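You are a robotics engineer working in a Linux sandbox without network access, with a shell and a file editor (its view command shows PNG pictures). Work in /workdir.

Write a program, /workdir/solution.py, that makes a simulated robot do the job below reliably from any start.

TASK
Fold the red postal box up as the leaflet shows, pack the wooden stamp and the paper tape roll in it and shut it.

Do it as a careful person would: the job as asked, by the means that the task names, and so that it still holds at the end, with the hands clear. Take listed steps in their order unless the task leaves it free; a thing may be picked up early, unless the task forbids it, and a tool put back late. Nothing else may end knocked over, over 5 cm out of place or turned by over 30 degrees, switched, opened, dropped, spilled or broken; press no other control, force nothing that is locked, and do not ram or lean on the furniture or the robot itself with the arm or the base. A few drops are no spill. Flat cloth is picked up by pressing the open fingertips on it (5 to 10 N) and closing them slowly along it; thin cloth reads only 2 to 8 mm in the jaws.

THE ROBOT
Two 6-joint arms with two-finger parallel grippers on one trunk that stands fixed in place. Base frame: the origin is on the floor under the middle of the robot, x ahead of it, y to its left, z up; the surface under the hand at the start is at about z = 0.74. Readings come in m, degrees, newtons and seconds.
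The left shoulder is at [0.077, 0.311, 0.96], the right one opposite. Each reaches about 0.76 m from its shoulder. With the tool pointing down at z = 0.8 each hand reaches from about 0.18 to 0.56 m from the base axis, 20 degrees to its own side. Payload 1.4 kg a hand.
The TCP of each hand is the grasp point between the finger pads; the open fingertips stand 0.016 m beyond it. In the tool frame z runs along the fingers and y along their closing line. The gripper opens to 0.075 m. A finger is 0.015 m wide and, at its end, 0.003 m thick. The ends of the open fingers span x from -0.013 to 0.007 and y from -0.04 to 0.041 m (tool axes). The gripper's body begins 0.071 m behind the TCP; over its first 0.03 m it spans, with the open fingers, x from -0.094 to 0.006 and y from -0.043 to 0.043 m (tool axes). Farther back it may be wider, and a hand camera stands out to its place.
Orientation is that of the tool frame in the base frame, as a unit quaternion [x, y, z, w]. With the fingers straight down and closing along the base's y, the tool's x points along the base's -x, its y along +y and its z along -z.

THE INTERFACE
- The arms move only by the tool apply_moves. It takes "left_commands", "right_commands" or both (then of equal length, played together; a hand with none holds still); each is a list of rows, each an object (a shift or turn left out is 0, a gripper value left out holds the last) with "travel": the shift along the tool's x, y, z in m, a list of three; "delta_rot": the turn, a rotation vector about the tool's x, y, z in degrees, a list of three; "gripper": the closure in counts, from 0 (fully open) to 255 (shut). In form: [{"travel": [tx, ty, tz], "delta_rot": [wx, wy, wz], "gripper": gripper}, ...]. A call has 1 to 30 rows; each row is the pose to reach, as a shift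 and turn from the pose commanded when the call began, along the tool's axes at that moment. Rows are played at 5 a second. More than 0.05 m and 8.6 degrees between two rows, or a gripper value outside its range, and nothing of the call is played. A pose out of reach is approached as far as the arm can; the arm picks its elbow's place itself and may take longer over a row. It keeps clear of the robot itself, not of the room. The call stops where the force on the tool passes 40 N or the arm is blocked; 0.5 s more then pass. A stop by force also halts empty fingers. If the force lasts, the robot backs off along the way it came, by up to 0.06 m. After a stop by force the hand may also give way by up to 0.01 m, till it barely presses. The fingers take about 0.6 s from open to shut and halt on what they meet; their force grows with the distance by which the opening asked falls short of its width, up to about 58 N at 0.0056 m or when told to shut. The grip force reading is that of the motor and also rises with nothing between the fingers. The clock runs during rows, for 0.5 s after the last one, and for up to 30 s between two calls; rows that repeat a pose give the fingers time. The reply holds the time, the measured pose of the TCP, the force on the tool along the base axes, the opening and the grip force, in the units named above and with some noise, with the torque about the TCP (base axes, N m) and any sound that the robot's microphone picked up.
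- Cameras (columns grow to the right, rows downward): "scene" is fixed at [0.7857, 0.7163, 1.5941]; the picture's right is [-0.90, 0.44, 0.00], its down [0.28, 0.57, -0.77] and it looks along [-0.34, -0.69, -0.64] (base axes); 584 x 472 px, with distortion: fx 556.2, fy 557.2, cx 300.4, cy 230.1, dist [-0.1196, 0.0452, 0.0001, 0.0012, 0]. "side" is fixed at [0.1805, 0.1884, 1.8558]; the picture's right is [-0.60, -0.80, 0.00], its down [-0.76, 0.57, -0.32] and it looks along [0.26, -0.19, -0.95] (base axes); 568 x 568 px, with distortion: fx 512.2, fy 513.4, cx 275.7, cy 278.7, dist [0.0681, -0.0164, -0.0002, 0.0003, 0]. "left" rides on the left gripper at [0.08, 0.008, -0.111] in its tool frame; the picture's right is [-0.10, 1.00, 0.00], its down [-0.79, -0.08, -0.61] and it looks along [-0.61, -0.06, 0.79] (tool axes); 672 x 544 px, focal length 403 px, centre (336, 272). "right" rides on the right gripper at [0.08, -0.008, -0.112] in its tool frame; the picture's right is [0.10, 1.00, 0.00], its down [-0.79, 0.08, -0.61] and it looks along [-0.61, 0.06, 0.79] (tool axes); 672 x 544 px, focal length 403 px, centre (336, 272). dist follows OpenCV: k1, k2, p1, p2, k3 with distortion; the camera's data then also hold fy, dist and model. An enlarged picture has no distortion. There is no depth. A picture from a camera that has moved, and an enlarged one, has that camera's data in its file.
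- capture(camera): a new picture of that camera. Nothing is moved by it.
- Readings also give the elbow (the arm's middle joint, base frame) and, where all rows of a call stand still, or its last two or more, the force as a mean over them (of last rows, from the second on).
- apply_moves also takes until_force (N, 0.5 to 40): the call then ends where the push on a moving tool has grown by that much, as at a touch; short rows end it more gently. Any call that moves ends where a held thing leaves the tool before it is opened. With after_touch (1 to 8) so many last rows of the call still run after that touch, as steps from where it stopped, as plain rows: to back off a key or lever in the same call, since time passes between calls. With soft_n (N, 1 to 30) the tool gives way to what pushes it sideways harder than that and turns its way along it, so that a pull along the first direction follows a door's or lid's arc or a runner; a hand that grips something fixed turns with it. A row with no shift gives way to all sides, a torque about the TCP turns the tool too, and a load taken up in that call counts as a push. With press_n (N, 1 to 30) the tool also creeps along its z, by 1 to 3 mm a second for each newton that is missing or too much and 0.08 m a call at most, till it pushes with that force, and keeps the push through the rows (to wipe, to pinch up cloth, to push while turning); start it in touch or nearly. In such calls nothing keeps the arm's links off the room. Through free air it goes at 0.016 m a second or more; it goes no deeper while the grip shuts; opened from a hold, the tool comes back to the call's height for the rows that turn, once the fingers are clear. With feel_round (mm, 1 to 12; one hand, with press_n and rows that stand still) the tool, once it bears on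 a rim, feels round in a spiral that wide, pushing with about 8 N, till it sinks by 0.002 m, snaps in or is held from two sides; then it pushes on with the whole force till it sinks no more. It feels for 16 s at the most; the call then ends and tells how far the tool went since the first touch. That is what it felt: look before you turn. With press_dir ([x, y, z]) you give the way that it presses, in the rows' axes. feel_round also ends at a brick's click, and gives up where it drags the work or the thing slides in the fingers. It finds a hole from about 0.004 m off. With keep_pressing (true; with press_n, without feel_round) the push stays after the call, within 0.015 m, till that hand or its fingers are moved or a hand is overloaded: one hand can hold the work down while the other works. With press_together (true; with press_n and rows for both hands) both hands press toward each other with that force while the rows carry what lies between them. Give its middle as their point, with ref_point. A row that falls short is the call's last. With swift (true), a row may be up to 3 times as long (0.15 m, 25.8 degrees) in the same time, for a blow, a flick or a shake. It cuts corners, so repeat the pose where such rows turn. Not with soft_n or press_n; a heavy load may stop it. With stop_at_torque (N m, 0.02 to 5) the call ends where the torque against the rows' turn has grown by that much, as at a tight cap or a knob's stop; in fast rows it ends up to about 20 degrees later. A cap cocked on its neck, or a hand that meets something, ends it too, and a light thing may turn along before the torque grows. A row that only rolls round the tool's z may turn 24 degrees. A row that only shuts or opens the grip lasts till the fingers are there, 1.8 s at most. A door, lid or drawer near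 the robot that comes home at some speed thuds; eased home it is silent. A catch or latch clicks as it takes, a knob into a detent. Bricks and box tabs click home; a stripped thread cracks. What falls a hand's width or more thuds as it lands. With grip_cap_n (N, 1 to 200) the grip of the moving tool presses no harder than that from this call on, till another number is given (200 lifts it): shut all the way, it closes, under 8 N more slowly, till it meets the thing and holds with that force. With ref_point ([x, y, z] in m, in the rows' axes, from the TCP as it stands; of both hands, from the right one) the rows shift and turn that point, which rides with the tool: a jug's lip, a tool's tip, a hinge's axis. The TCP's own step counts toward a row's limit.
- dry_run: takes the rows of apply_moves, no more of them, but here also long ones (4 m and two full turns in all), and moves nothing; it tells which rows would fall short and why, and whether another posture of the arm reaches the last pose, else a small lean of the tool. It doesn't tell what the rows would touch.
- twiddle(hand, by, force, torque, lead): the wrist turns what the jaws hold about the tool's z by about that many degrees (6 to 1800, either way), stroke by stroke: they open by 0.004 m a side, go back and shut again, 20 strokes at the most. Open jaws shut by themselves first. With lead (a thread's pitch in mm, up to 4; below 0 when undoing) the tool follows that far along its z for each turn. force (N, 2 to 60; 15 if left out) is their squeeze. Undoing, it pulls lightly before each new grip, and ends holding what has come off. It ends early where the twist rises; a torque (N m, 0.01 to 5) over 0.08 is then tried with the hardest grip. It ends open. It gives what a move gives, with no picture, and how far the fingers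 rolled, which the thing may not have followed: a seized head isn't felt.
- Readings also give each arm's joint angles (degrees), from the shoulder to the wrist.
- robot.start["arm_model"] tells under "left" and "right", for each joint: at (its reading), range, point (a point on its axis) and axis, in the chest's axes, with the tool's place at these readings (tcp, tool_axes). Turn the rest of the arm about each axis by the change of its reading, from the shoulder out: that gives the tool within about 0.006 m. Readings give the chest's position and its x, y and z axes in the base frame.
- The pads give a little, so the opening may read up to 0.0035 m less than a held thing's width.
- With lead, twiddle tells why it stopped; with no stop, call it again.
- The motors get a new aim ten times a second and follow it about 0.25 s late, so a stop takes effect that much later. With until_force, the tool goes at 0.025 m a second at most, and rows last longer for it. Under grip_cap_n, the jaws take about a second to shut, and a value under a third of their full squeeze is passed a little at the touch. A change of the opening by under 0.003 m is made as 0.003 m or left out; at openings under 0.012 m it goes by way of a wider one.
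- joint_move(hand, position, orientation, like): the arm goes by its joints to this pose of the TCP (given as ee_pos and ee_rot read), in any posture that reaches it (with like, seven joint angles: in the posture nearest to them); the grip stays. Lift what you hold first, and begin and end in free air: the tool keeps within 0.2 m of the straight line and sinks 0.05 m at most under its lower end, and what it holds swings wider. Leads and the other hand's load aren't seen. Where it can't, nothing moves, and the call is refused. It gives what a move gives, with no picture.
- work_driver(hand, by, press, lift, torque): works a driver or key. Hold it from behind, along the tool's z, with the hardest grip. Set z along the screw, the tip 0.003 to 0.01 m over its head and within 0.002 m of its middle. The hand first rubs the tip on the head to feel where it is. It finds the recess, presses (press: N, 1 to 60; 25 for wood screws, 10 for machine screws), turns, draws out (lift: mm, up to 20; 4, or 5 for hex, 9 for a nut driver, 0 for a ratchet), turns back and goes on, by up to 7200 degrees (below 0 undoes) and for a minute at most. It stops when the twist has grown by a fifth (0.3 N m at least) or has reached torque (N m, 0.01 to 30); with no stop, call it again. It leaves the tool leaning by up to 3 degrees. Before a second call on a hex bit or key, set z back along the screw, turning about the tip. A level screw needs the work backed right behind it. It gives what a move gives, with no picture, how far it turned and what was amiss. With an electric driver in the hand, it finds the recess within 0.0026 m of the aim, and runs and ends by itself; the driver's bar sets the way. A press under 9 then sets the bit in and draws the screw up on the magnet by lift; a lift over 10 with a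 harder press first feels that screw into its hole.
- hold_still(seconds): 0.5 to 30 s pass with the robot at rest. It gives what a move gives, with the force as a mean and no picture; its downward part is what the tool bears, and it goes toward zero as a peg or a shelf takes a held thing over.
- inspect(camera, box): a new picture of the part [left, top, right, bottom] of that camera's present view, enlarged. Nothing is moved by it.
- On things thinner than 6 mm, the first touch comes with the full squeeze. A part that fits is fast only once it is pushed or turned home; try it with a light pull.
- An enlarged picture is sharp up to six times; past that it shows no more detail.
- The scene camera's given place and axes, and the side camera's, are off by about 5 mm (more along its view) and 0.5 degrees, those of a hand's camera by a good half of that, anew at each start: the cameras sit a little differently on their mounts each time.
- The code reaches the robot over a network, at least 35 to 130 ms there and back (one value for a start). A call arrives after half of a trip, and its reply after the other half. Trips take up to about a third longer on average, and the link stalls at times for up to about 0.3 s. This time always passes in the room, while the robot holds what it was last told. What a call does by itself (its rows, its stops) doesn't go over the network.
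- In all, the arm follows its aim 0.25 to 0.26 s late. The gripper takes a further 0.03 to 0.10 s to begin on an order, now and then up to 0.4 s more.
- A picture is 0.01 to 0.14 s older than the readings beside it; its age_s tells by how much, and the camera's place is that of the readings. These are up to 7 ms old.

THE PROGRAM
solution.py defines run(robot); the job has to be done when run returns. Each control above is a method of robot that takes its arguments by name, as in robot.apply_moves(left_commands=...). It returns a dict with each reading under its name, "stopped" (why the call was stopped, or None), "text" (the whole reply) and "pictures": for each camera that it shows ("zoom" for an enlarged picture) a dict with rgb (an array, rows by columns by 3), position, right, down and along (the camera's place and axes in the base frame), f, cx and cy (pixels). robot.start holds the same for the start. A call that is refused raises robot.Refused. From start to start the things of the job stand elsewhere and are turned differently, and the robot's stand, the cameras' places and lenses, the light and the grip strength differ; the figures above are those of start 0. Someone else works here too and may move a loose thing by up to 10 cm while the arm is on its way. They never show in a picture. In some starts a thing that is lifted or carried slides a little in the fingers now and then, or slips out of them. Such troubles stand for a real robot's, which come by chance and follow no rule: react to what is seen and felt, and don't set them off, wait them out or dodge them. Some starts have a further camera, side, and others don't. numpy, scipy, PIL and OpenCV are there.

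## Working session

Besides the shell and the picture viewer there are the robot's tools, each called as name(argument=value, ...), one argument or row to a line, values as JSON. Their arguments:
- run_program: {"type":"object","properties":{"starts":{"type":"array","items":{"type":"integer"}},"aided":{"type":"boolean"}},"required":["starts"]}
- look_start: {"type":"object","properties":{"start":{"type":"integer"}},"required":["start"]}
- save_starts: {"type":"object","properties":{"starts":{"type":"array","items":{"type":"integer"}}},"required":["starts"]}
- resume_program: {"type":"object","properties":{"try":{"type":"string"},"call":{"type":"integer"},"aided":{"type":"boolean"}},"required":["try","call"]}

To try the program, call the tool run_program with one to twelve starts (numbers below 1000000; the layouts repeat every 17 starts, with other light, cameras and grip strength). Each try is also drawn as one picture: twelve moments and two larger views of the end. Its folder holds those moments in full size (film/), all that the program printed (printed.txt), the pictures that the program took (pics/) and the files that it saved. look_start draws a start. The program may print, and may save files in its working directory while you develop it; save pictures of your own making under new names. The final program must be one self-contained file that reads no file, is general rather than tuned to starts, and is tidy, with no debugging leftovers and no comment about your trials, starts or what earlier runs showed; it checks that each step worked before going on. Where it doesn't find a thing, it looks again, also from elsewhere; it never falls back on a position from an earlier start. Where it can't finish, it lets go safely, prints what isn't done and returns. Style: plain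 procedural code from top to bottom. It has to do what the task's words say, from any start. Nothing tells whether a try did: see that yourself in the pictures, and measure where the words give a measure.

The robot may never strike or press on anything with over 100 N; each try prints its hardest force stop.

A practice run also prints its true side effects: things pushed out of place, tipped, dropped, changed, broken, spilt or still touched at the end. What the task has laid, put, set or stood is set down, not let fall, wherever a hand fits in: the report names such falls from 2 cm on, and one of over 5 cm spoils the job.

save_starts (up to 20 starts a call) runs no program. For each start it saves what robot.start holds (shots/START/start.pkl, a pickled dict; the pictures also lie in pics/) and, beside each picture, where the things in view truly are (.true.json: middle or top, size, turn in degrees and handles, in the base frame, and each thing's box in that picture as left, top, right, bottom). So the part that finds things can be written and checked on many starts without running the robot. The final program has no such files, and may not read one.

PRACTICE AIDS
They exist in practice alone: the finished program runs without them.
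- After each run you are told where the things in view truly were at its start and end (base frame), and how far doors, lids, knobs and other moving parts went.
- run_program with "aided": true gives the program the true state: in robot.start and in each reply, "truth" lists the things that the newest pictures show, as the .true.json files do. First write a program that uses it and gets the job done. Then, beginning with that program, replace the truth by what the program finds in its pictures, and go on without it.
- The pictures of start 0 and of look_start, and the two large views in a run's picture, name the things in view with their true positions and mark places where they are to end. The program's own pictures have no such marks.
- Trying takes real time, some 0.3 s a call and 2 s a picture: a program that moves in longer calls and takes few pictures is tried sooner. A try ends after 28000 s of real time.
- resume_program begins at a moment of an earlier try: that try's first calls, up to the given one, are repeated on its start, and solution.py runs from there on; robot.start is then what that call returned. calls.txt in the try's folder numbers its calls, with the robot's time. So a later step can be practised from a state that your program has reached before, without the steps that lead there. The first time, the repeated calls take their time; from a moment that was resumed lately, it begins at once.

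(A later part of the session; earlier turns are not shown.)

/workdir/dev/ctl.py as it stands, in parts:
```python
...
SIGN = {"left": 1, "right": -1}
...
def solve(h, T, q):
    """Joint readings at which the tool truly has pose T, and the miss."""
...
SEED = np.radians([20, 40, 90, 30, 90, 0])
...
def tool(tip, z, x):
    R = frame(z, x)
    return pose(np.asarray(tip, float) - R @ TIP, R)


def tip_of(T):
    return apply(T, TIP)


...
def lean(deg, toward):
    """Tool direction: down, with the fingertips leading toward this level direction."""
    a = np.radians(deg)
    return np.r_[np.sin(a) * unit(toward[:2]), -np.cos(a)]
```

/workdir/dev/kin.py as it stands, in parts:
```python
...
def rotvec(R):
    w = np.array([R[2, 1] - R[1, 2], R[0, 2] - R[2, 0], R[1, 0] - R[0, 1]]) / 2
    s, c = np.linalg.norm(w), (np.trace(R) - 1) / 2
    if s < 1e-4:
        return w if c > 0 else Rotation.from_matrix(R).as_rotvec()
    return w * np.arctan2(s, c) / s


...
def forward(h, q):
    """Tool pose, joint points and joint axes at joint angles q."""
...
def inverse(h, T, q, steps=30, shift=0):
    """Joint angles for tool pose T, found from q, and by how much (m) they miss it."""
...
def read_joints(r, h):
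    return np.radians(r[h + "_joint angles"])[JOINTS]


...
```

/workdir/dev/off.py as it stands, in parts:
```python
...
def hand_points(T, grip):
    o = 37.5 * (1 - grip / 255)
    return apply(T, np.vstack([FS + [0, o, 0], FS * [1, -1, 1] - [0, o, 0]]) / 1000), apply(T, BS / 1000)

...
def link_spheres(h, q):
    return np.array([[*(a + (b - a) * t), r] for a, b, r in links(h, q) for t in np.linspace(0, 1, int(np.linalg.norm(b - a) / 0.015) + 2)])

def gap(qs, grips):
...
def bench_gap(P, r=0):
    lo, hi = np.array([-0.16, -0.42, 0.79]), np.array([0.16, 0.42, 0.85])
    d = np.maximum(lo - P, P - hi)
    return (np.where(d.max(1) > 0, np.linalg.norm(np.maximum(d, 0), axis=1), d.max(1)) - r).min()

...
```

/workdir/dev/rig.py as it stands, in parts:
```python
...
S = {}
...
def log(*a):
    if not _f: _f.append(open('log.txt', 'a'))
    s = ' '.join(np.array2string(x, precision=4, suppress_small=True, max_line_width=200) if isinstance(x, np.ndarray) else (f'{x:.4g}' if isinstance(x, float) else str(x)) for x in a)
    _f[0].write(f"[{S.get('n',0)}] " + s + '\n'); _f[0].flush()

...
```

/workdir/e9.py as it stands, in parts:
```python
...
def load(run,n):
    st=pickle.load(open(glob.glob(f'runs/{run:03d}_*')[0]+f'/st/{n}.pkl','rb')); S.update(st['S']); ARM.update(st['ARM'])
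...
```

```bash
cd /workdir; for n in 12 5 4; do echo == $n; cat runs/050_start$n/log.txt | sed 's/  */ /g; s/\[ /[/g; s/ \]/]/g' | cut -c1-200; done
```

```text
== 12
[0] STEP prepare
[18] left friction [0.09 1.1 0.82 0.48 0.42 0.31] 7
[33] right friction [0.15 0.54 0.59 0.52 0.53 0.46] 6
[34] cal rms [0.9 1.09 0.54 0.11 0.12 0.12] max [1.98 1.88 1.04 0.22 0.35 0.21] 15
[34] gauge [-4.6921 1.4697] 0.8579
[35] aside wooden stamp [0.3849 0.1057 0.74] [0.37 0.22 0.74]
[39] 0 42 l tip [65.1 286. 5.6] lag [-0.9 -1.3 0.6] F [2.5 -2.3 0.4] op 0.042 0.2
[42] l tip [70.7 401.9 4.4] lag [-2.3 -0.9 -0.6] F [-0.4 1.6 6.3] op 0.0416
[45] aside paper tape roll [0.378 -0.3705 0.74] [0.37 -0.4 0.74]
[49] 0 44 r tip [-30.3 -179.6 5.2] lag [0.2 -0.9 0.2] F [2.8 -0.7 -2.3] op 0.048 0.1
[52] r tip [-44.1 -206.3 4.3] lag [-0.4 -0.3 -0.7] F [1.6 0.1 5.1] op 0.0431
[59] box=0.367,-0.044,-4,t0 r tip [0.7 150.5 3.8] lag [-13.1 -18.5 0.8] F [-2.1 -5.7 9.4] op 0.0697
[60] box=0.373,-0.024,-7,t0 r tip [17.6 175.8 2.9] lag [3.9 6.8 -0.1] F [-3.4 -3.1 5.2] op 0.0704
[61] r tip [17.7 175.6 2.6] lag [4. 6.6 -0.4] F [-2.7 -3.5 6.8] op 0.0702
[62] r tip [17.7 174.9 2.5] lag [3.9 5.9 -0.5] F [-2. -1.4 8.3] op 0.0702
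[66] 
[74] left friction [-0.07 0.66 0.22 0.56 0.52 0.35] 4
[83] right friction [0.32 0.78 1.01 0.35 0.62 0.34] 4
[84] cal rms [1.06 1.08 0.54 0.15 0.13 0.11] max [2.47 2.06 1.2 0.3 0.41 0.26] 23
[84] gauge [-5.1815 1.9692] 0.5768
[87] LOOK flat t 147.8 227
[87] STEP right side
[91] l tip [-9.9 22.7 -2.7] lag [-4.9 4.7 -4.7] F [-2.8 7.9 22.8] op 0.0 r tip [-3. -100.3 1.6] lag [-3. 6.9 -0.9] F [-2.1 -15.1 4.3] op 0.0431
[92] Rside=15 r tip [0.9 -114.9 38.1] lag [0.9 -0.5 1.8] F [1.3 2. -0.9] op 0.042
[94] Rside=18 r tip [2.1 -98.1 12.] lag [2.1 11.7 0.5] F [-2. -4.3 0.7] op 0.0422
[95] Rside=141 Rbackear=-12 Rfrontear=-12 r tip [0.4 -34. 30.] lag [0.4 1.8 1.9] F [-2. -4.8 12.7] op 0.0418
[96] Rside=146 Rbackear=-27 Rfrontear=-27 r tip [0.6 -32.3 28.2] lag [0.6 3.6 0.1] F [-0.7 -4.5 11.] op 0.0418
[99] Rside=87 Rfrontear=-12 Rbackear=-12
[102] LOOK right side t 192.6 267
[102] STEP left side
[106] r tip [-7.5 -23.5 -1.6] lag [-2.5 -5.5 -3.6] F [-2.1 -9. 25.1] op 0.0 l tip [-3.4 100.2 1.1] lag [-3.4 -6.9 -1.5] F [-3.5 13.8 5.] op 0.0429
[107] Lside=12 l tip [2.8 113.3 35.5] lag [2.8 -1.1 -0.8] F [2.7 -1.7 -0.7] op 0.0416
[109] Lside=14 l tip [-0.1 99.8 10.3] lag [-0.1 -10. -1.2] F [-3.6 5.6 1.9] op 0.0418
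[110] Lside=140 Lbackear=-9 Lfrontear=-9 l tip [-1.2 35.3 28.3] lag [-1.2 -0.6 0.2] F [-1.7 6.5 12.3] op 0.0416
[111] Lside=144 Lbackear=-23 Lfrontear=-23 l tip [-1.4 33.6 26.6] lag [-1.4 -2.3 -1.6] F [-1.2 5.7 10.9] op 0.0416
[114] Lside=86 Lbackear=-10 Lfrontear=-10
[117] LOOK left side t 237.9 317
[117] STEP right front ear
[121] 90 Rfrontear=59 r tip [-87.8 -49.5 26.] lag [-10.3 -8.3 -5.9] F [-1.1 -2.4 0.2] op 0.0
[122] 160 Rfrontear=154 r tip [-35.6 -59.7 32.4] lag [-6.1 -1.4 -0.3] F [-2.1 -2.9 0.9] op 0.0
[125] Rfrontear=86 Rside=81
[128] LOOK right front ear t 266.4 349
[128] STEP left front ear
[132] 90 Lfrontear=61 l tip [-87.6 48.9 26.3] lag [-10.1 7.7 -5.6] F [-0.7 3. -0.3] op 0.0
[133] 160 Lfrontear=153 l tip [-36.2 58.9 32.1] lag [-6.7 0.6 -0.5] F [-2.6 0.8 1.8] op 0.0
[136] Lfrontear=86 Lside=81
[139] LOOK left front ear t 294.2 377
[139] STEP tip front
[142] box=0.373,-0.026,-7,t0 Rside=88 Lbackear=-3 Lside=87 Rbackear=-5 l tip [45.3 79.4 20.6] lag [0.3 -2.9 -1.2] F [0.5 -0.8 2.1] op 0.0022 r tip [41.5 -83. 24.] lag [-3.5 -0.7 2.2] F [-1.7 -1.1 1.1]
[143] box=0.362,-0.023,-6,t27 frontwall=27 l tip [20.2 81.3 71.1] lag [-8.6 -1. -5.] F [3.5 -1.6 0.8] op 0.0022 r tip [18.5 -82.5 72.] lag [-10.3 -0.2 -4.1] F [2. 2.2 3.4] op 0.0022
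[144] box=0.372,-0.022,-7,t64 frontwall=64 l tip [0.2 82.4 111.7] lag [-3.5 0.1 -2.3] F [-0. -0.6 2.6] op 0.0022 r tip [-2.7 -80.9 109.8] lag [-6.4 1.4 -4.3] F [-1.4 0.6 6.9] op 0.0022
[147] box=0.373,-0.025,-7,t0 Lbackear=-6 Rbackear=-9 frontwall=30
[150] LOOK tip front t 316.1 407
[150] STEP roll
[151] KEY right hand out of reach, approached as f row 13 (row 13: the arm would meet the robot's body; short by 0.01 m and 0.0 degrees)
[154] box=0.374,-0.025,-7,t0 frontwall=25 r tip [-98.8 -31.7 85.2] lag [21.7 10.3 13.4] F [-1. -1.2 -0.5] op 0.0 [-2.6 -1.2 -1.6]
[155] r tip [-57.2 -55. 79.3] lag [4.4 -13. -2.] F [-1.5 -1.7 0.6] op 0.0 [-3.1 0.3 -1.4]
[156] r tip [-51.1 -41.8 71.8] lag [23.9 0.2 4.2] F [0.1 0.9 1.5] op 0.0409 [-2.9 -0. -0.5]
[157] r tip [-79.4 -53. 47.2] lag [-4.7 -11. -9.] F [-0.6 -0.5 0.5] op 0.0585 [-2.3 1.3 0.6]
[158] r tip [-86.2 -49.1 34.4] lag [-16.8 -7.1 -10.] F [0.3 -0.8 1.3] op 0.0585 [-0.3 2.1 1.8]
[159] r tip [-57.6 -57.7 34.8] lag [-1.2 -15.7 -11.5] F [-2.7 -2. -0.2] op 0.0308 [0.1 1.9 1.4]
[160] Rfrontear=125 r tip [-29.3 -45.3 33.6] lag [29.7 -3.3 -5.7] F [-2.2 -1.4 -0.3] op 0.0279 [-3. 0.4 0.7]
[161] Rfrontear=111 Rside=85 r tip [-42.2 -41.8 29.6] lag [19.8 0.2 -3.1] F [0.2 -0.8 1.2] op 0.0209 [-3. 0.4 1.1]
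[161] ABORT 
[161] FAILED 
== 5
[0] STEP prepare
[6] bad fit left 71 0.1932
[8] bad fit left 152 0.7019
[16] bad fit left 165 1.258
[18] left friction [0.11 0.76 0.65 0.53 0.62 0.33] 8
[35] right friction [0.23 0.89 0.68 0.51 0.56 0.47] 8
[36] cal rms [4.32 12.47 9.71 1.26 1.34 1.7] max [15.22 46. 35.34 4.63 4.93 6.29] 13
[36] gauge [-20.5551 3.0752] 0.161
[41] box=0.376,-0.004,9,t0 r tip [-16.6 -24.7 0.4] lag [-11.9 -6.2 -2.6] F [-3.8 -0.9 5.3] op 0.07
[42] box=0.378,-0.002,9,t0 r tip [-12.4 -23.4 0.8] lag [-7.7 -4.9 -2.2] F [-4.7 -2.3 6.1] op 0.07
[43] box=0.381,0.000,9,t0 r tip [-8.6 -21.6 0.8] lag [-3.8 -3.1 -2.2] F [-3.6 -2.2 7.2] op 0.07
[44] box=0.393,0.009,8,t0 r tip [7.7 -12.3 1.7] lag [12.5 6.2 -1.3] F [-2.5 -1.2 2.] op 0.07
[48] box=0.395,0.011,8,t0
[56] left friction [0.14 0.67 0.44 0.65 0.53 0.36] 4
[65] right friction [0.07 0.71 0.4 0.78 0.27 0.28] 4
[66] cal rms [4.12 10.75 9.01 1.07 1.14 1.38] max [18.74 49.92 42.17 4.95 5.29 6.42] 21
[66] gauge [-21.797 4.0044] 0.9857
[69] LOOK flat t 113.2 187
[69] STEP right side
[73] l tip [-10.6 23.8 -3.9] lag [-5.6 5.8 -5.9] F [1.1 4.1 22.7] op 0.0 r tip [-2.1 -98.6 1.3] lag [-2.1 8.5 -1.3] F [0.2 -13.3 5.5] op 0.0431
[74] Rside=13 r tip [-0.6 -115.5 34.7] lag [-0.6 -1.1 -1.7] F [2.2 -0. -0.3] op 0.042
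[76] Rside=17 r tip [-1.9 -96.7 10.8] lag [-1.9 13.1 -0.7] F [-3. -3.2 1.2] op 0.0423
[77] Rside=138 Rfrontear=-7 Rbackear=-7 r tip [-2.8 -35.5 27.3] lag [-2.8 0.4 -0.9] F [-0.7 -5.1 12.] op 0.042
[78] Rside=142 Rfrontear=-18 Rbackear=-17 r tip [-2.9 -34.2 26.] lag [-2.9 1.7 -2.1] F [0.2 -4.5 11.4] op 0.042
[81] box=0.395,0.010,8,t0 Rside=85 Rbackear=-4 Rfrontear=-4
[84] LOOK right side t 158.4 234
[84] STEP left side
[88] r tip [-11.3 -20.3 -3.] lag [-6.3 -2.3 -5.] F [-1.1 -6.9 22.7] op 0.0 l tip [-0.6 100.1 1.4] lag [-0.6 -7. -1.2] F [-0.7 12.3 5.] op 0.0431
[89] Lside=12 l tip [0. 116. 35.7] lag [0. 1.6 -0.6] F [1.3 -1.5 -1.] op 0.042
[91] Lside=16 l tip [1.8 98.8 12.3] lag [1.8 -11.1 0.8] F [-0.5 3.8 1.] op 0.0423
[92] Lside=139 Lbackear=-8 Lfrontear=-8 l tip [1.8 33.8 28.3] lag [1.8 -2.1 0.1] F [-0.1 6.9 10.8] op 0.042
[93] Lside=143 Lbackear=-20 Lfrontear=-20 l tip [1.8 32.4 27.1] lag [1.8 -3.5 -1.1] F [-0.1 4.6 11.3] op 0.042
[96] Lside=85 Lfrontear=-7 Lbackear=-7
[99] LOOK left side t 203.2 275
[99] STEP right front ear
[103] 90 Rfrontear=62 Rside=83 r tip [-86.9 -47.8 25.1] lag [-9.4 -6.6 -6.7] F [-2.6 -2.5 -0.3] op 0.0
[104] KEY right hand out of reach, approached as f row 11 (row 11: the arm would meet the other arm; short by 0.003 m and 1.0 degrees)
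[105] 160 Rfrontear=148 Rside=85 r tip [-37.8 -55.4 31.7] lag [-8.2 2.9 -1.] F [-3.7 -1.2 -0.1] op 0.0
[108] Rfrontear=83 Rside=81
[111] LOOK right front ear t 231 308
[111] STEP left front ear
[115] 90 Lfrontear=62 Lside=84 l tip [-85.5 51. 24.8] lag [-8. 9.8 -7.1] F [-1.7 3.5 -0.6] op 0.0
[116] 160 Lfrontear=153 Lside=85 l tip [-35.2 59.1 32.2] lag [-5.6 0.8 -0.4] F [-2.1 1.6 0.9] op 0.0
[119] Lfrontear=86 Lside=80
[122] LOOK left front ear t 259.2 341
[122] STEP tip front
[125] box=0.394,0.011,8,t0 Rside=87 Lside=87 Lbackear=-3 Rbackear=-3 l tip [44.4 81.2 22.5] lag [-0.6 -1.1 0.7] F [1.2 -1.8 -0.3] op 0.0022 r tip [42.3 -79.9 23.7] lag [-2.7 2.4 1.9] F [-1. 1. 2.1] op
[126] box=0.382,0.009,8,t27 frontwall=27 l tip [19. 82.8 70.6] lag [-9.8 0.5 -5.6] F [2.1 -3.6 0.8] op 0.0022 r tip [15.5 -79.8 71.4] lag [-13.3 2.5 -4.8] F [3.4 1.3 3.9] op 0.002
[127] box=0.391,0.009,8,t63 Rfrontear=87 frontwall=64 l tip [-2.1 82. 110.7] lag [-5.7 -0.4 -3.3] F [0.2 -1.1 2.4] op 0.0022 r tip [-5.7 -81. 109.8] lag [-9.3 1.3 -4.3] F [0.7 -0.1 3.4] op 0.0022
[130] box=0.395,0.011,8,t0 Rside=85 Lbackear=-6 Rfrontear=83 frontwall=29
[133] LOOK tip front t 280.8 373
[133] STEP roll
[137] Lside=85 innerwall=5 walltop=6 frontwall=58 r tip [-113.3 -38.8 78.8] lag [7.6 3.2 7.] F [-2.3 -0.1 0.7] op 0.0 [-0.9 -0.4 -0.8]
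[138] Rfrontear=90 frontwall=90 Lfrontear=90 Rside=83 r tip [-64.2 -44. 77.8] lag [-2.7 -2. -3.5] F [-3.1 -1.5 0.3] op 0.0 [-0.6 -0.2 -0.4]
[139] box=0.396,0.011,9,t0 innerwall=12 walltop=22 Rfrontear=102 frontwall=92 Lfrontear=106 r tip [-69.4 -42.7 68.1] lag [5.6 -0.7 0.5] F [-4.6 -2.2 6.1] op 0.0409 [-0.7 0.1 -0.1]
[140] walltop=44 Lfrontear=104 r tip [-70.8 -41.3 56.2] lag [4. 0.7 0.1] F [-3.3 -1.9 5.5] op 0.0585 [-1.1 -0. -0.1]
[141] Rfrontear=93 walltop=83 Lside=88 frontwall=87 Rside=88 Lfrontear=93 r tip [-72.5 -41.1 40.4] lag [-3.1 0.9 -4.] F [-1.4 -0.1 5.5] op 0.0585 [-0.8 -0.1 0.4]
[142] walltop=96 Lside=90 innerwall=10 frontwall=91 Rside=90 r tip [-54.8 -42.3 38.5] lag [1.7 -0.3 -7.8] F [-0.4 1.3 4.1] op 0.0311 [-0.2 0. 0.9]
[143] walltop=98 innerwall=22 r tip [-51.8 -43.6 34.5] lag [7.2 -1.6 -4.7] F [-6.5 -1.3 7.2] op 0.0288 [-0.9 0.2 0.6]
[144] STOPPED stopped in row 3 (right hand): the held thing left the tool; the commanded pose is now the
[144] box=0.394,0.009,9,t0 innerwall=40 r tip [-59.6 -43.7 35.] lag [2.4 -1.7 2.2] F [-0.5 0.1 0.9] op 0.0204 [-1.2 0.4 0.3]
[146] box=0.420,0.019,9,t0 Rfrontear=90 innerwall=104 walltop=71 Lfrontear=90 r tip [-36.7 -36.6 16.7] lag [29.1 5.4 4.2] F [2.9 1. -1.4] op 0.0112
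[150] KEY left hand out of reach, approached as fa row 3 (row 3: the arm would meet the other arm; short by 0.005 m and 0.0 degrees)
[151] KEY left hand out of reach, approached as fa row 1 (row 1: the arm would meet the other arm; short by 0.017 m and 2.0 degrees)
[151] FAILED a hand fell short of its aim
== 4
[0] STEP prepare
[18] left friction [0.26 0.86 0.72 0.71 0.53 0.5] 6
[35] right friction [0.21 0.91 0.5 0.43 0.4 0.51] 8
[36] cal rms [0.87 1.44 0.62 0.18 0.12 0.16] max [2.61 2.44 1.35 0.27 0.23 0.27] 16
[36] gauge [-9.3339 4.6609] 1.44
[41] box=0.429,-0.002,16,t0 r tip [-50.6 0.2 2.2] lag [3.2 -7.5 -0.8] F [4.2 -2. 5.8] op 0.0697
[42] box=0.424,0.001,15,t0 r tip [-56.6 10.3 1.9] lag [-2.7 2.6 -1.1] F [1.6 -0.5 3.3] op 0.07
[46] 
[54] left friction [0.21 0.93 1.05 0.67 0.41 0.45] 4
[63] right friction [0.32 0.93 0.47 0.77 0.44 0.39] 4
[64] cal rms [1. 1.32 0.55 0.16 0.13 0.17] max [2.45 2.36 1.37 0.27 0.28 0.38] 24
[64] gauge [-10.1316 5.6917] 0.9572
[67] LOOK flat t 117.7 185
[67] STEP right side
[71] l tip [-10.4 25.7 -4.3] lag [-5.4 7.7 -6.3] F [-1.2 7.6 24.3] op 0.0 r tip [-1.2 -99.7 1.2] lag [-1.2 7.4 -1.4] F [0.2 -12.7 6.2] op 0.0431
[72] Rside=15 r tip [-2.5 -115.7 32.4] lag [-2.5 -1.3 -4.] F [3.8 -0.5 -1.4] op 0.042
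[74] Rside=23 r tip [-3. -93.1 12.7] lag [-3. 16.7 1.2] F [4. -3.8 -0.1] op 0.0423
[75] Rside=66 r tip [-6. -57.9 6.4] lag [-6. -22.1 -21.8] F [-0.8 -9.1 9.6] op 0.0426
[75] ABORT 
[75] FAILED 
```

View /workdir/start0/pics/000_side.png

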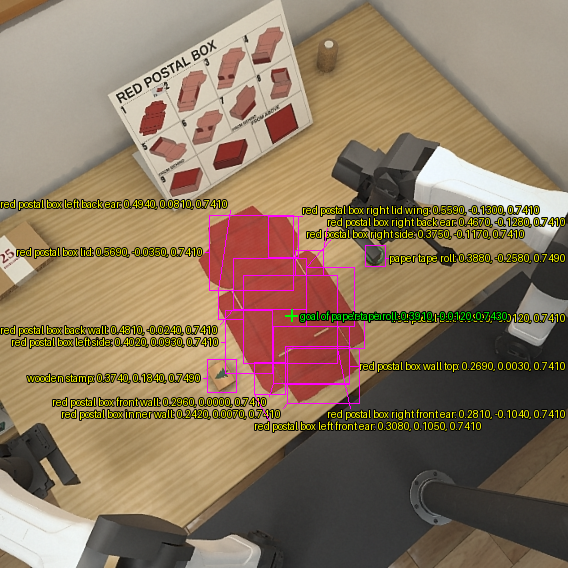

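```bash
cd /workdir; for n in 16 14; do echo == $n; cat runs/050_start$n/log.txt | sed 's/  */ /g; s/\[ /[/g; s/ \]/]/g' | cut -c1-200; done; ls runs/050_start16 runs/050_start16/pics | head -80; cat runs/050_start16/printed.txt | head; sed -n 30,50p runs/050_start16/calls.txt | cut -c1-160
```

```text
== 16
[0] STEP prepare
[18] left friction [0.16 0.91 0.41 0.36 0.63 0.3] 8
[35] right friction [0.19 0.71 0.54 0.55 0.32 0.41] 8
[36] cal rms [0.98 1.1 0.63 0.17 0.12 0.14] max [2.01 2.53 1.33 0.28 0.32 0.34] 16
[36] gauge [-5.6581 -9.0812] -1.556
[37] aside wooden stamp [0.348 0.1146 0.74] [0.33 0.22 0.74]
[41] 0 42 l tip [-171.8 177.7 4.8] lag [2. 1.9 -0.2] F [-1.7 -1.6 1.] op 0.0418 0.1
[44] l tip [-255.6 246.8 1.] lag [-1.7 -0.9 -4.] F [-0.5 0.1 1.1] op 0.0
[51] box=0.356,-0.063,-39,t0 r tip [-78.2 73.5 1.7] lag [5.4 -1.9 -1.3] F [3. -3.5 5.8] op 0.0698
[52] r tip [-79.5 74.1 1.8] lag [4. -1.3 -1.2] F [2.4 -2.7 6.9] op 0.0698
[53] box=0.354,-0.060,-39,t0 r tip [-84.1 75.1 1.3] lag [-0.6 -0.3 -1.7] F [2.7 -2.9 4.9] op 0.0698
[57] 
[65] left friction [0.05 0.98 0.63 0.86 0.52 0.62] 4
[69] KEY right hand out of reach, approached as f row 11 (row 11: the arm would meet the robot's body; short by 0.009 m and 5.0 degrees)
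[75] right friction [1.03 -0.19 -0.63 -0.53 0.01 0.5] 4
[76] cal rms [1.03 1.07 0.55 0.14 0.15 0.17] max [2.33 2.46 1.21 0.3 0.36 0.4] 24
[76] gauge [-3.8922 -8.6737] -1.671
[79] LOOK flat t 132.1 199
[79] STEP right side
[83] l tip [-9.3 15.7 -0.9] lag [-4.3 -2.3 -2.9] F [-0.1 7.4 23.9] op 0.0 r tip [8.7 -101.3 1.5] lag [8.7 5.9 -1.1] F [-1.9 -14.5 3.1] op 0.0428
[84] KEY right hand out of reach, approached as f row 2 (row 2: the arm would meet the other arm; short by 0.005 m and 0.0 degrees)
[85] r tip [1.4 -115.8 32.7] lag [1.4 -1.4 -3.6] F [-2.1 -0.8 -0.8] op 0.0421
[86] KEY right hand out of reach, approached as f row 3 (row 3: the arm would meet the robot's body; short by 0.006 m and 1.0 degrees)
[87] KEY right hand out of reach, approached as f row 1 (row 1: the arm would meet the robot's body; short by 0.011 m and 1.0 degrees)
[89] KEY right hand out of reach, approached as f row 1 (row 1: the arm would meet the robot's body; short by 0.006 m and 2.0 degrees)
[90] KEY right hand out of reach, approached as f row 1 (row 1: the arm would meet the robot's body; short by 0.006 m and 2.0 degrees)
[91] r tip [26.3 -73.3 42.7] lag [26.3 36.6 31.2] F [-2.3 -1.8 0.2] op 0.0421
[92] r tip [13.3 -30.8 30.] lag [13.3 5.1 1.9] F [0.6 -0.1 1.9] op 0.0421
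[92] ABORT 
[92] FAILED 
== 14
[0] STEP prepare
[7] KEY left hand out of reach, approached as fa row 3 (row 3: the arm would meet the robot's body; short by 0.011 m and 6.0 degrees)
[8] KEY left hand out of reach, approached as fa row 1 (row 1: the arm would meet the robot's body; short by 0.01 m and 5.0 degrees)
[9] KEY left hand out of reach, approached as fa row 1 (row 1: the arm would meet the robot's body; short by 0.011 m and 5.0 degrees)
[10] KEY left hand out of reach, approached as fa row 1 (row 1: the arm would meet the robot's body; short by 0.011 m and 5.0 degrees)
[11] KEY left hand out of reach, approached as fa row 1 (row 1: the arm would meet the robot's body; short by 0.012 m and 5.0 degrees)
[11] FAILED a hand fell short of its aim
runs/050_start16:
calls.txt
film
film.png
log.txt
look_079.pkl
pics
printed.txt
solution.py
st

runs/050_start16/pics:
000_left.json
000_left.png
000_right.json
000_right.png
000_scene.json
000_scene.png
000_side.json
000_side.png
002_zoom.json
002_zoom.png
005_left.json
005_left.png
007_left.json
007_left.png
010_left.json
010_left.png
012_left.json
012_left.png
015_left.json
015_left.png
017_left.json
017_left.png
020_left.json
020_left.png
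022_left.json
022_left.png
026_right.json
026_right.png
029_right.json
029_right.png
031_right.json
031_right.png
034_right.json
034_right.png
036_right.json
036_right.png
039_right.json
039_right.png
041_right.json
041_right.png
044_right.json
044_right.png
046_zoom.json
046_zoom.png
049_left.json
049_left.png
072_zoom.json
072_zoom.png
074_left.json
074_left.png
077_left.json
077_left.png
079_left.json
079_left.png
082_left.json
082_left.png
086_right.json
086_right.png
089_right.json
089_right.png
092_right.json
092_right.png
094_right.json
094_right.png
098_left.json
098_left.png
099_right.json
099_right.png
30 48.7 s apply_moves
31 48.8 s capture
32 51.6 s apply_moves
33 51.6 s capture
34 55.1 s apply_moves
35 55.1 s capture
36 57.1 s apply_moves
37 58.8 s inspect
38 61.3 s apply_moves
39 61.4 s capture
40 63.1 s apply_moves
41 65.4 s apply_moves
42 67.6 s apply_moves
43 68.7 s apply_moves
44 69.9 s apply_moves
45 71.3 s apply_moves
46 72.6 s apply_moves
47 74.6 s apply_moves
48 77.0 s apply_moves
49 78.3 s apply_moves
50 79.7 s apply_moves
```

View /workdir/runs/050_start16/film.png

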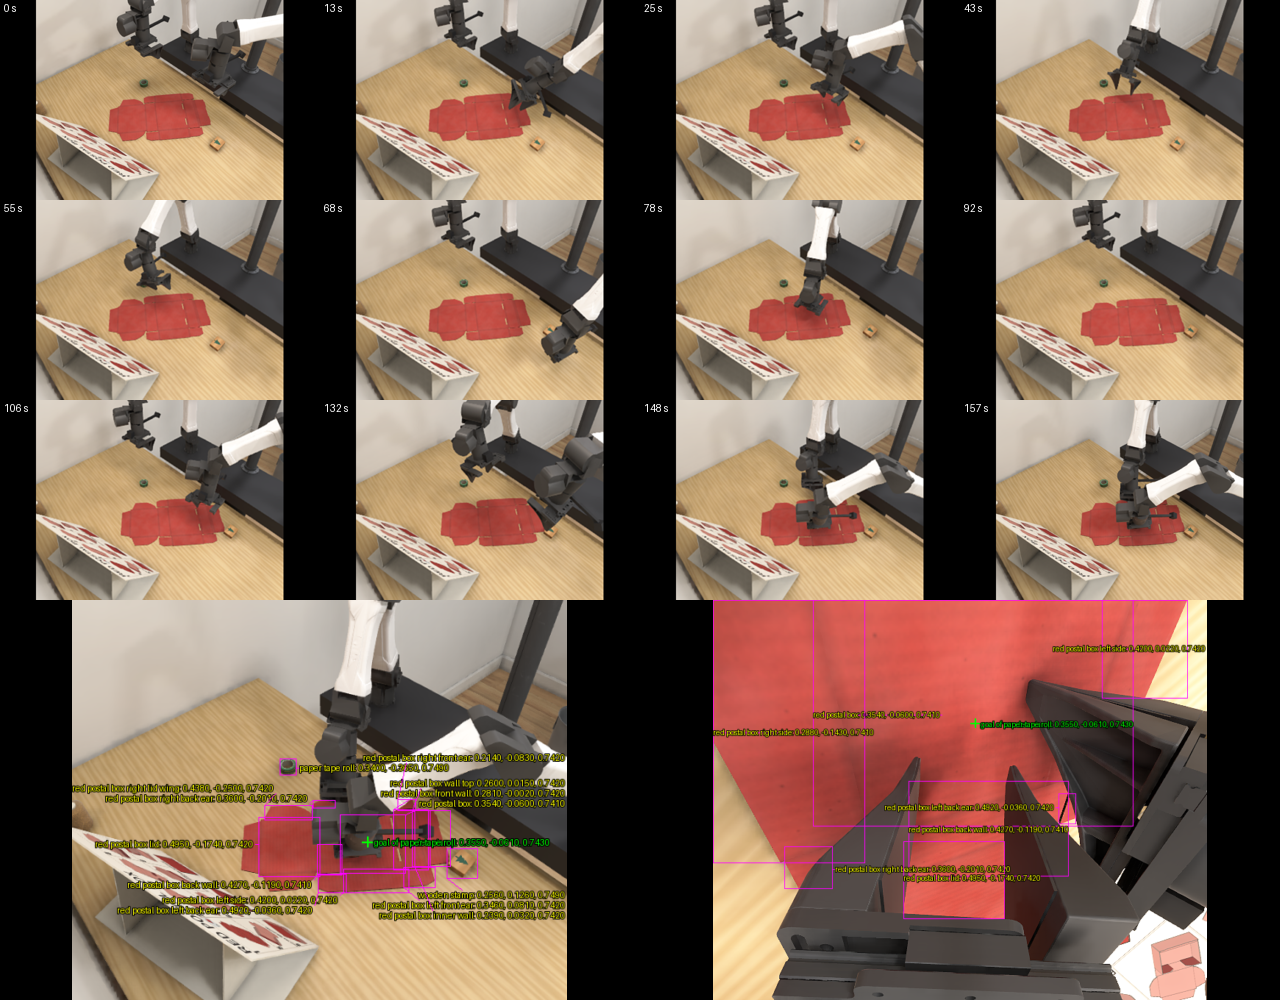

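```bash
cd /workdir; python3 - <<'E'
import pickle,numpy as np
for n in range(39,47):
    s=pickle.load(open(f'runs/050_start16/st/{n}.pkl','rb'))['S']; r=s['r']
    t={x['name']:x for x in r.get('truth',[])}
    print(n,r['left_ee_pos'],r['left_opening'],r['left_grip_force'],r.get('stopped'),r.get('heard'),t.get('wooden stamp',{}).get('centre'),t.get('wooden stamp',{}).get('yaw'))
E
```

```text
39 [0.3425, 0.1252, 0.8337] 0.0749 0.2 None None [0.347, 0.123, 0.749] 2.0
40 [0.3407, 0.128, 0.7635] 0.0749 0.0 None None [0.257, 0.123, 0.749] 1.0
41 [0.3457, 0.1275, 0.7637] 0.0418 0.1 None None [0.257, 0.123, 0.749] 1.0
42 [0.3203, 0.2305, 0.7779] 0.0079 0.1 None None [0.257, 0.123, 0.749] 1.0
43 [0.318, 0.231, 0.7638] 0.0 0.0 None None [0.257, 0.123, 0.749] 1.0
44 [0.3182, 0.2311, 0.7595] 0.0 0.0 None None [0.257, 0.123, 0.749] 1.0
45 [0.3179, 0.2308, 0.7592] 0.0576 0.1 None None [0.257, 0.123, 0.749] 1.0
46 [0.3215, 0.231, 0.8456] 0.0576 0.2 None None [0.257, 0.123, 0.749] 1.0
```

```bash
cd /workdir; ls runs/050_start12/look* runs/050_start5/look*; cat > v0.py <<'E'
import sys; sys.path.insert(0,'dev')
from ctl import *
ims=[]
for f in ('runs/050_start12/look_087.pkl','runs/050_start12/look_150.pkl'):
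    L=pickle.load(open(f,'rb'))
    ims.append(np.hstack([L['pics'][h]['rgb'][:330,:,::-1] for h in HANDS]))
L=pickle.load(open('runs/050_start5/look_133.pkl','rb'));ims.append(np.hstack([L['pics'][h]['rgb'][:330,:,::-1] for h in HANDS]))
cv2.imwrite('pics/a.png',np.vstack(ims))
print(L['truth']['front wall'],L['truth']['red postal box'])
E
python3 v0.py
```

```text
runs/050_start12/look_087.pkl
runs/050_start12/look_102.pkl
runs/050_start12/look_117.pkl
runs/050_start12/look_128.pkl
runs/050_start12/look_139.pkl
runs/050_start12/look_150.pkl
runs/050_start5/look_069.pkl
runs/050_start5/look_084.pkl
runs/050_start5/look_099.pkl
runs/050_start5/look_111.pkl
runs/050_start5/look_122.pkl
runs/050_start5/look_133.pkl
{'name': 'red postal box front wall', 'centre': [0.306, -0.002, 0.753], 'moves': 'turns', 'axis': [-0.14, 0.99, 0.0], 'pivot': [0.326, 0.001, 0.741], 'now': 29.3, 'shut_open': [90.0, 0.0]} {'name': 'red postal box', 'centre': [0.395, 0.011, 0.741], 'size': [0.163, 0.138, 0.003], 'yaw': -82.0, 'tilt': 0, 'foot_top_z': [0.74, 0.743]}
```

View /workdir/pics/a.png

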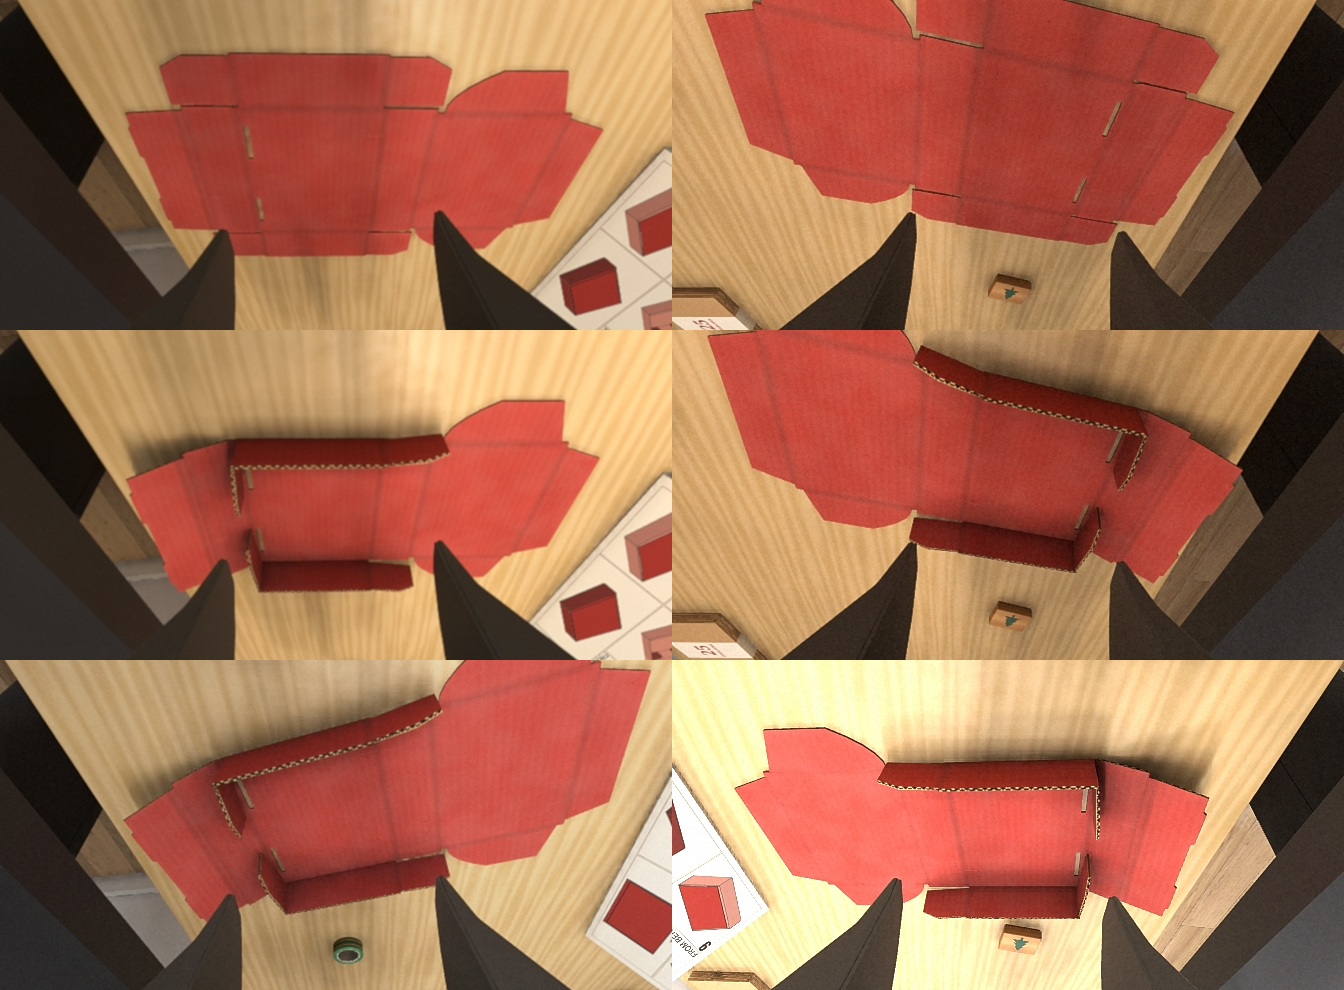

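```bash
cd /workdir; cat > e12.py <<'E'
import sys; sys.path.insert(0,'dev')
from off import *
import re
cals=[]
for d in sorted(glob.glob('runs/0[45]*')):
    try: txt=open(d+'/log.txt').read()
    except: continue
    for m in re.finditer(r'\[(\d+)\] KEY (\w+) hand out of reach.*?would meet the (\w+).*?short by ([\d.]+) m',txt):
        n=int(m.group(1))
        try: st=pickle.load(open(f'{d}/st/{n}.pkl','rb'))
        except: continue
        S.update(st['S']); ARM.update(st['ARM'])
        q={h:inverse(h,S['cmd'][h],read_joints(S['r'],h))[0] for h in HANDS}
        h=m.group(2); f,b=hand_points(S['cmd'][h],S['grip'][h]); L=link_spheres(h,q[h])
        print(d[5:],n,h,m.group(3),m.group(4),'arm %.0f'%(1000*gap(q,S['grip'])),'bench hand %.0f links %.0f'%(1000*bench_gap(np.vstack([f,b])),1000*bench_gap(L[6:,:3],L[6:,3])))
for d in ['runs/047_start0']+sorted(glob.glob('runs/049*'))+sorted(glob.glob('runs/050*')):
    fs=sorted(glob.glob(d+'/st/*.pkl'),key=lambda f:int(f.split('/')[-1][:-4]))
    if not fs: continue
    st=pickle.load(open(fs[-1],'rb')); S.update(st['S']); ARM.update(st['ARM'])
    if 'cal' not in S or not np.any(S['cal']['left']): continue
    out=[]
    for h in HANDS:
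        S['fix'][h]=np.eye(4)
        T=tool([0.38,SIGN[h]*0.03,0.745],lean(20,[0,-SIGN[h]]),[-1,0,0]); q,_=solve(h,T,SEED); F=forward(h,q)[0]
        out+=[((tip_of(F)-tip_of(T))*1000).round(),np.degrees(rotvec(F[:3,:3]@T[:3,:3].T)).round(1)]
    print(d[5:],*out)
    if d!='runs/050_start5': cals.append(S['cal'])
pickle.dump(cals,open('cals.pkl','wb'))
E
python3 e12.py
```

```text
040_start0 242 right robot 0.01 arm 180 bench hand -12 links 52
040_start0 254 left robot 0.01 arm 122 bench hand 4 links 93
045_start0 208 right robot 0.005 arm 176 bench hand 4 links 49
050_start12 151 right robot 0.01 arm 87 bench hand 37 links 146
050_start14 7 left robot 0.011 arm 261 bench hand 1 links 109
050_start14 8 left robot 0.01 arm 275 bench hand -3 links 103
050_start14 9 left robot 0.011 arm 292 bench hand -7 links 95
050_start14 10 left robot 0.011 arm 310 bench hand -11 links 87
050_start14 11 left robot 0.012 arm 325 bench hand -15 links 77
050_start16 69 right robot 0.009 arm 340 bench hand -1 links 85
050_start16 84 right other 0.005 arm 2 bench hand 103 links 155
050_start16 86 right robot 0.006 arm 136 bench hand -0 links 54
050_start16 87 right robot 0.011 arm 125 bench hand -8 links 56
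050_start16 89 right robot 0.006 arm 129 bench hand -10 links 54
050_start16 90 right robot 0.006 arm 133 bench hand -12 links 53
050_start5 104 right other 0.003 arm 9 bench hand 93 links 135
050_start5 150 left other 0.005 arm 1 bench hand 118 links 149
050_start5 151 left other 0.017 arm 1 bench hand 106 links 151
047_start0 [ 4. -1.  1.] [ 0.4 -2.2 -1.7] [ 2.  3. 10.] [ 4.3  2.2 -2.2]
050_start12 [ 5. -7.  5.] [-2.5 -1.5 -2.1] [ 4. -4.  4.] [1.9 0.8 0.2]
050_start16 [ 0. 14.  2.] [1.  3.3 4.1] [ 1. 17.  5.] [ 1.9 -2.8  4. ]
050_start17 [ 5. -0.  1.] [ 0.4 -2.1 -1.6] [ 3.  4. 10.] [ 4.3  2.3 -2.4]
050_start4 [  8. -14.   7.] [-2.1 -3.  -0.9] [ 8. -5.  5.] [ 2.3  1.  -1.4]
050_start5 [ 18. -18.   8.] [-2.9 -4.9  0.5] [20.  3.  6.] [ 1.8 -3.1 -0.1]
```

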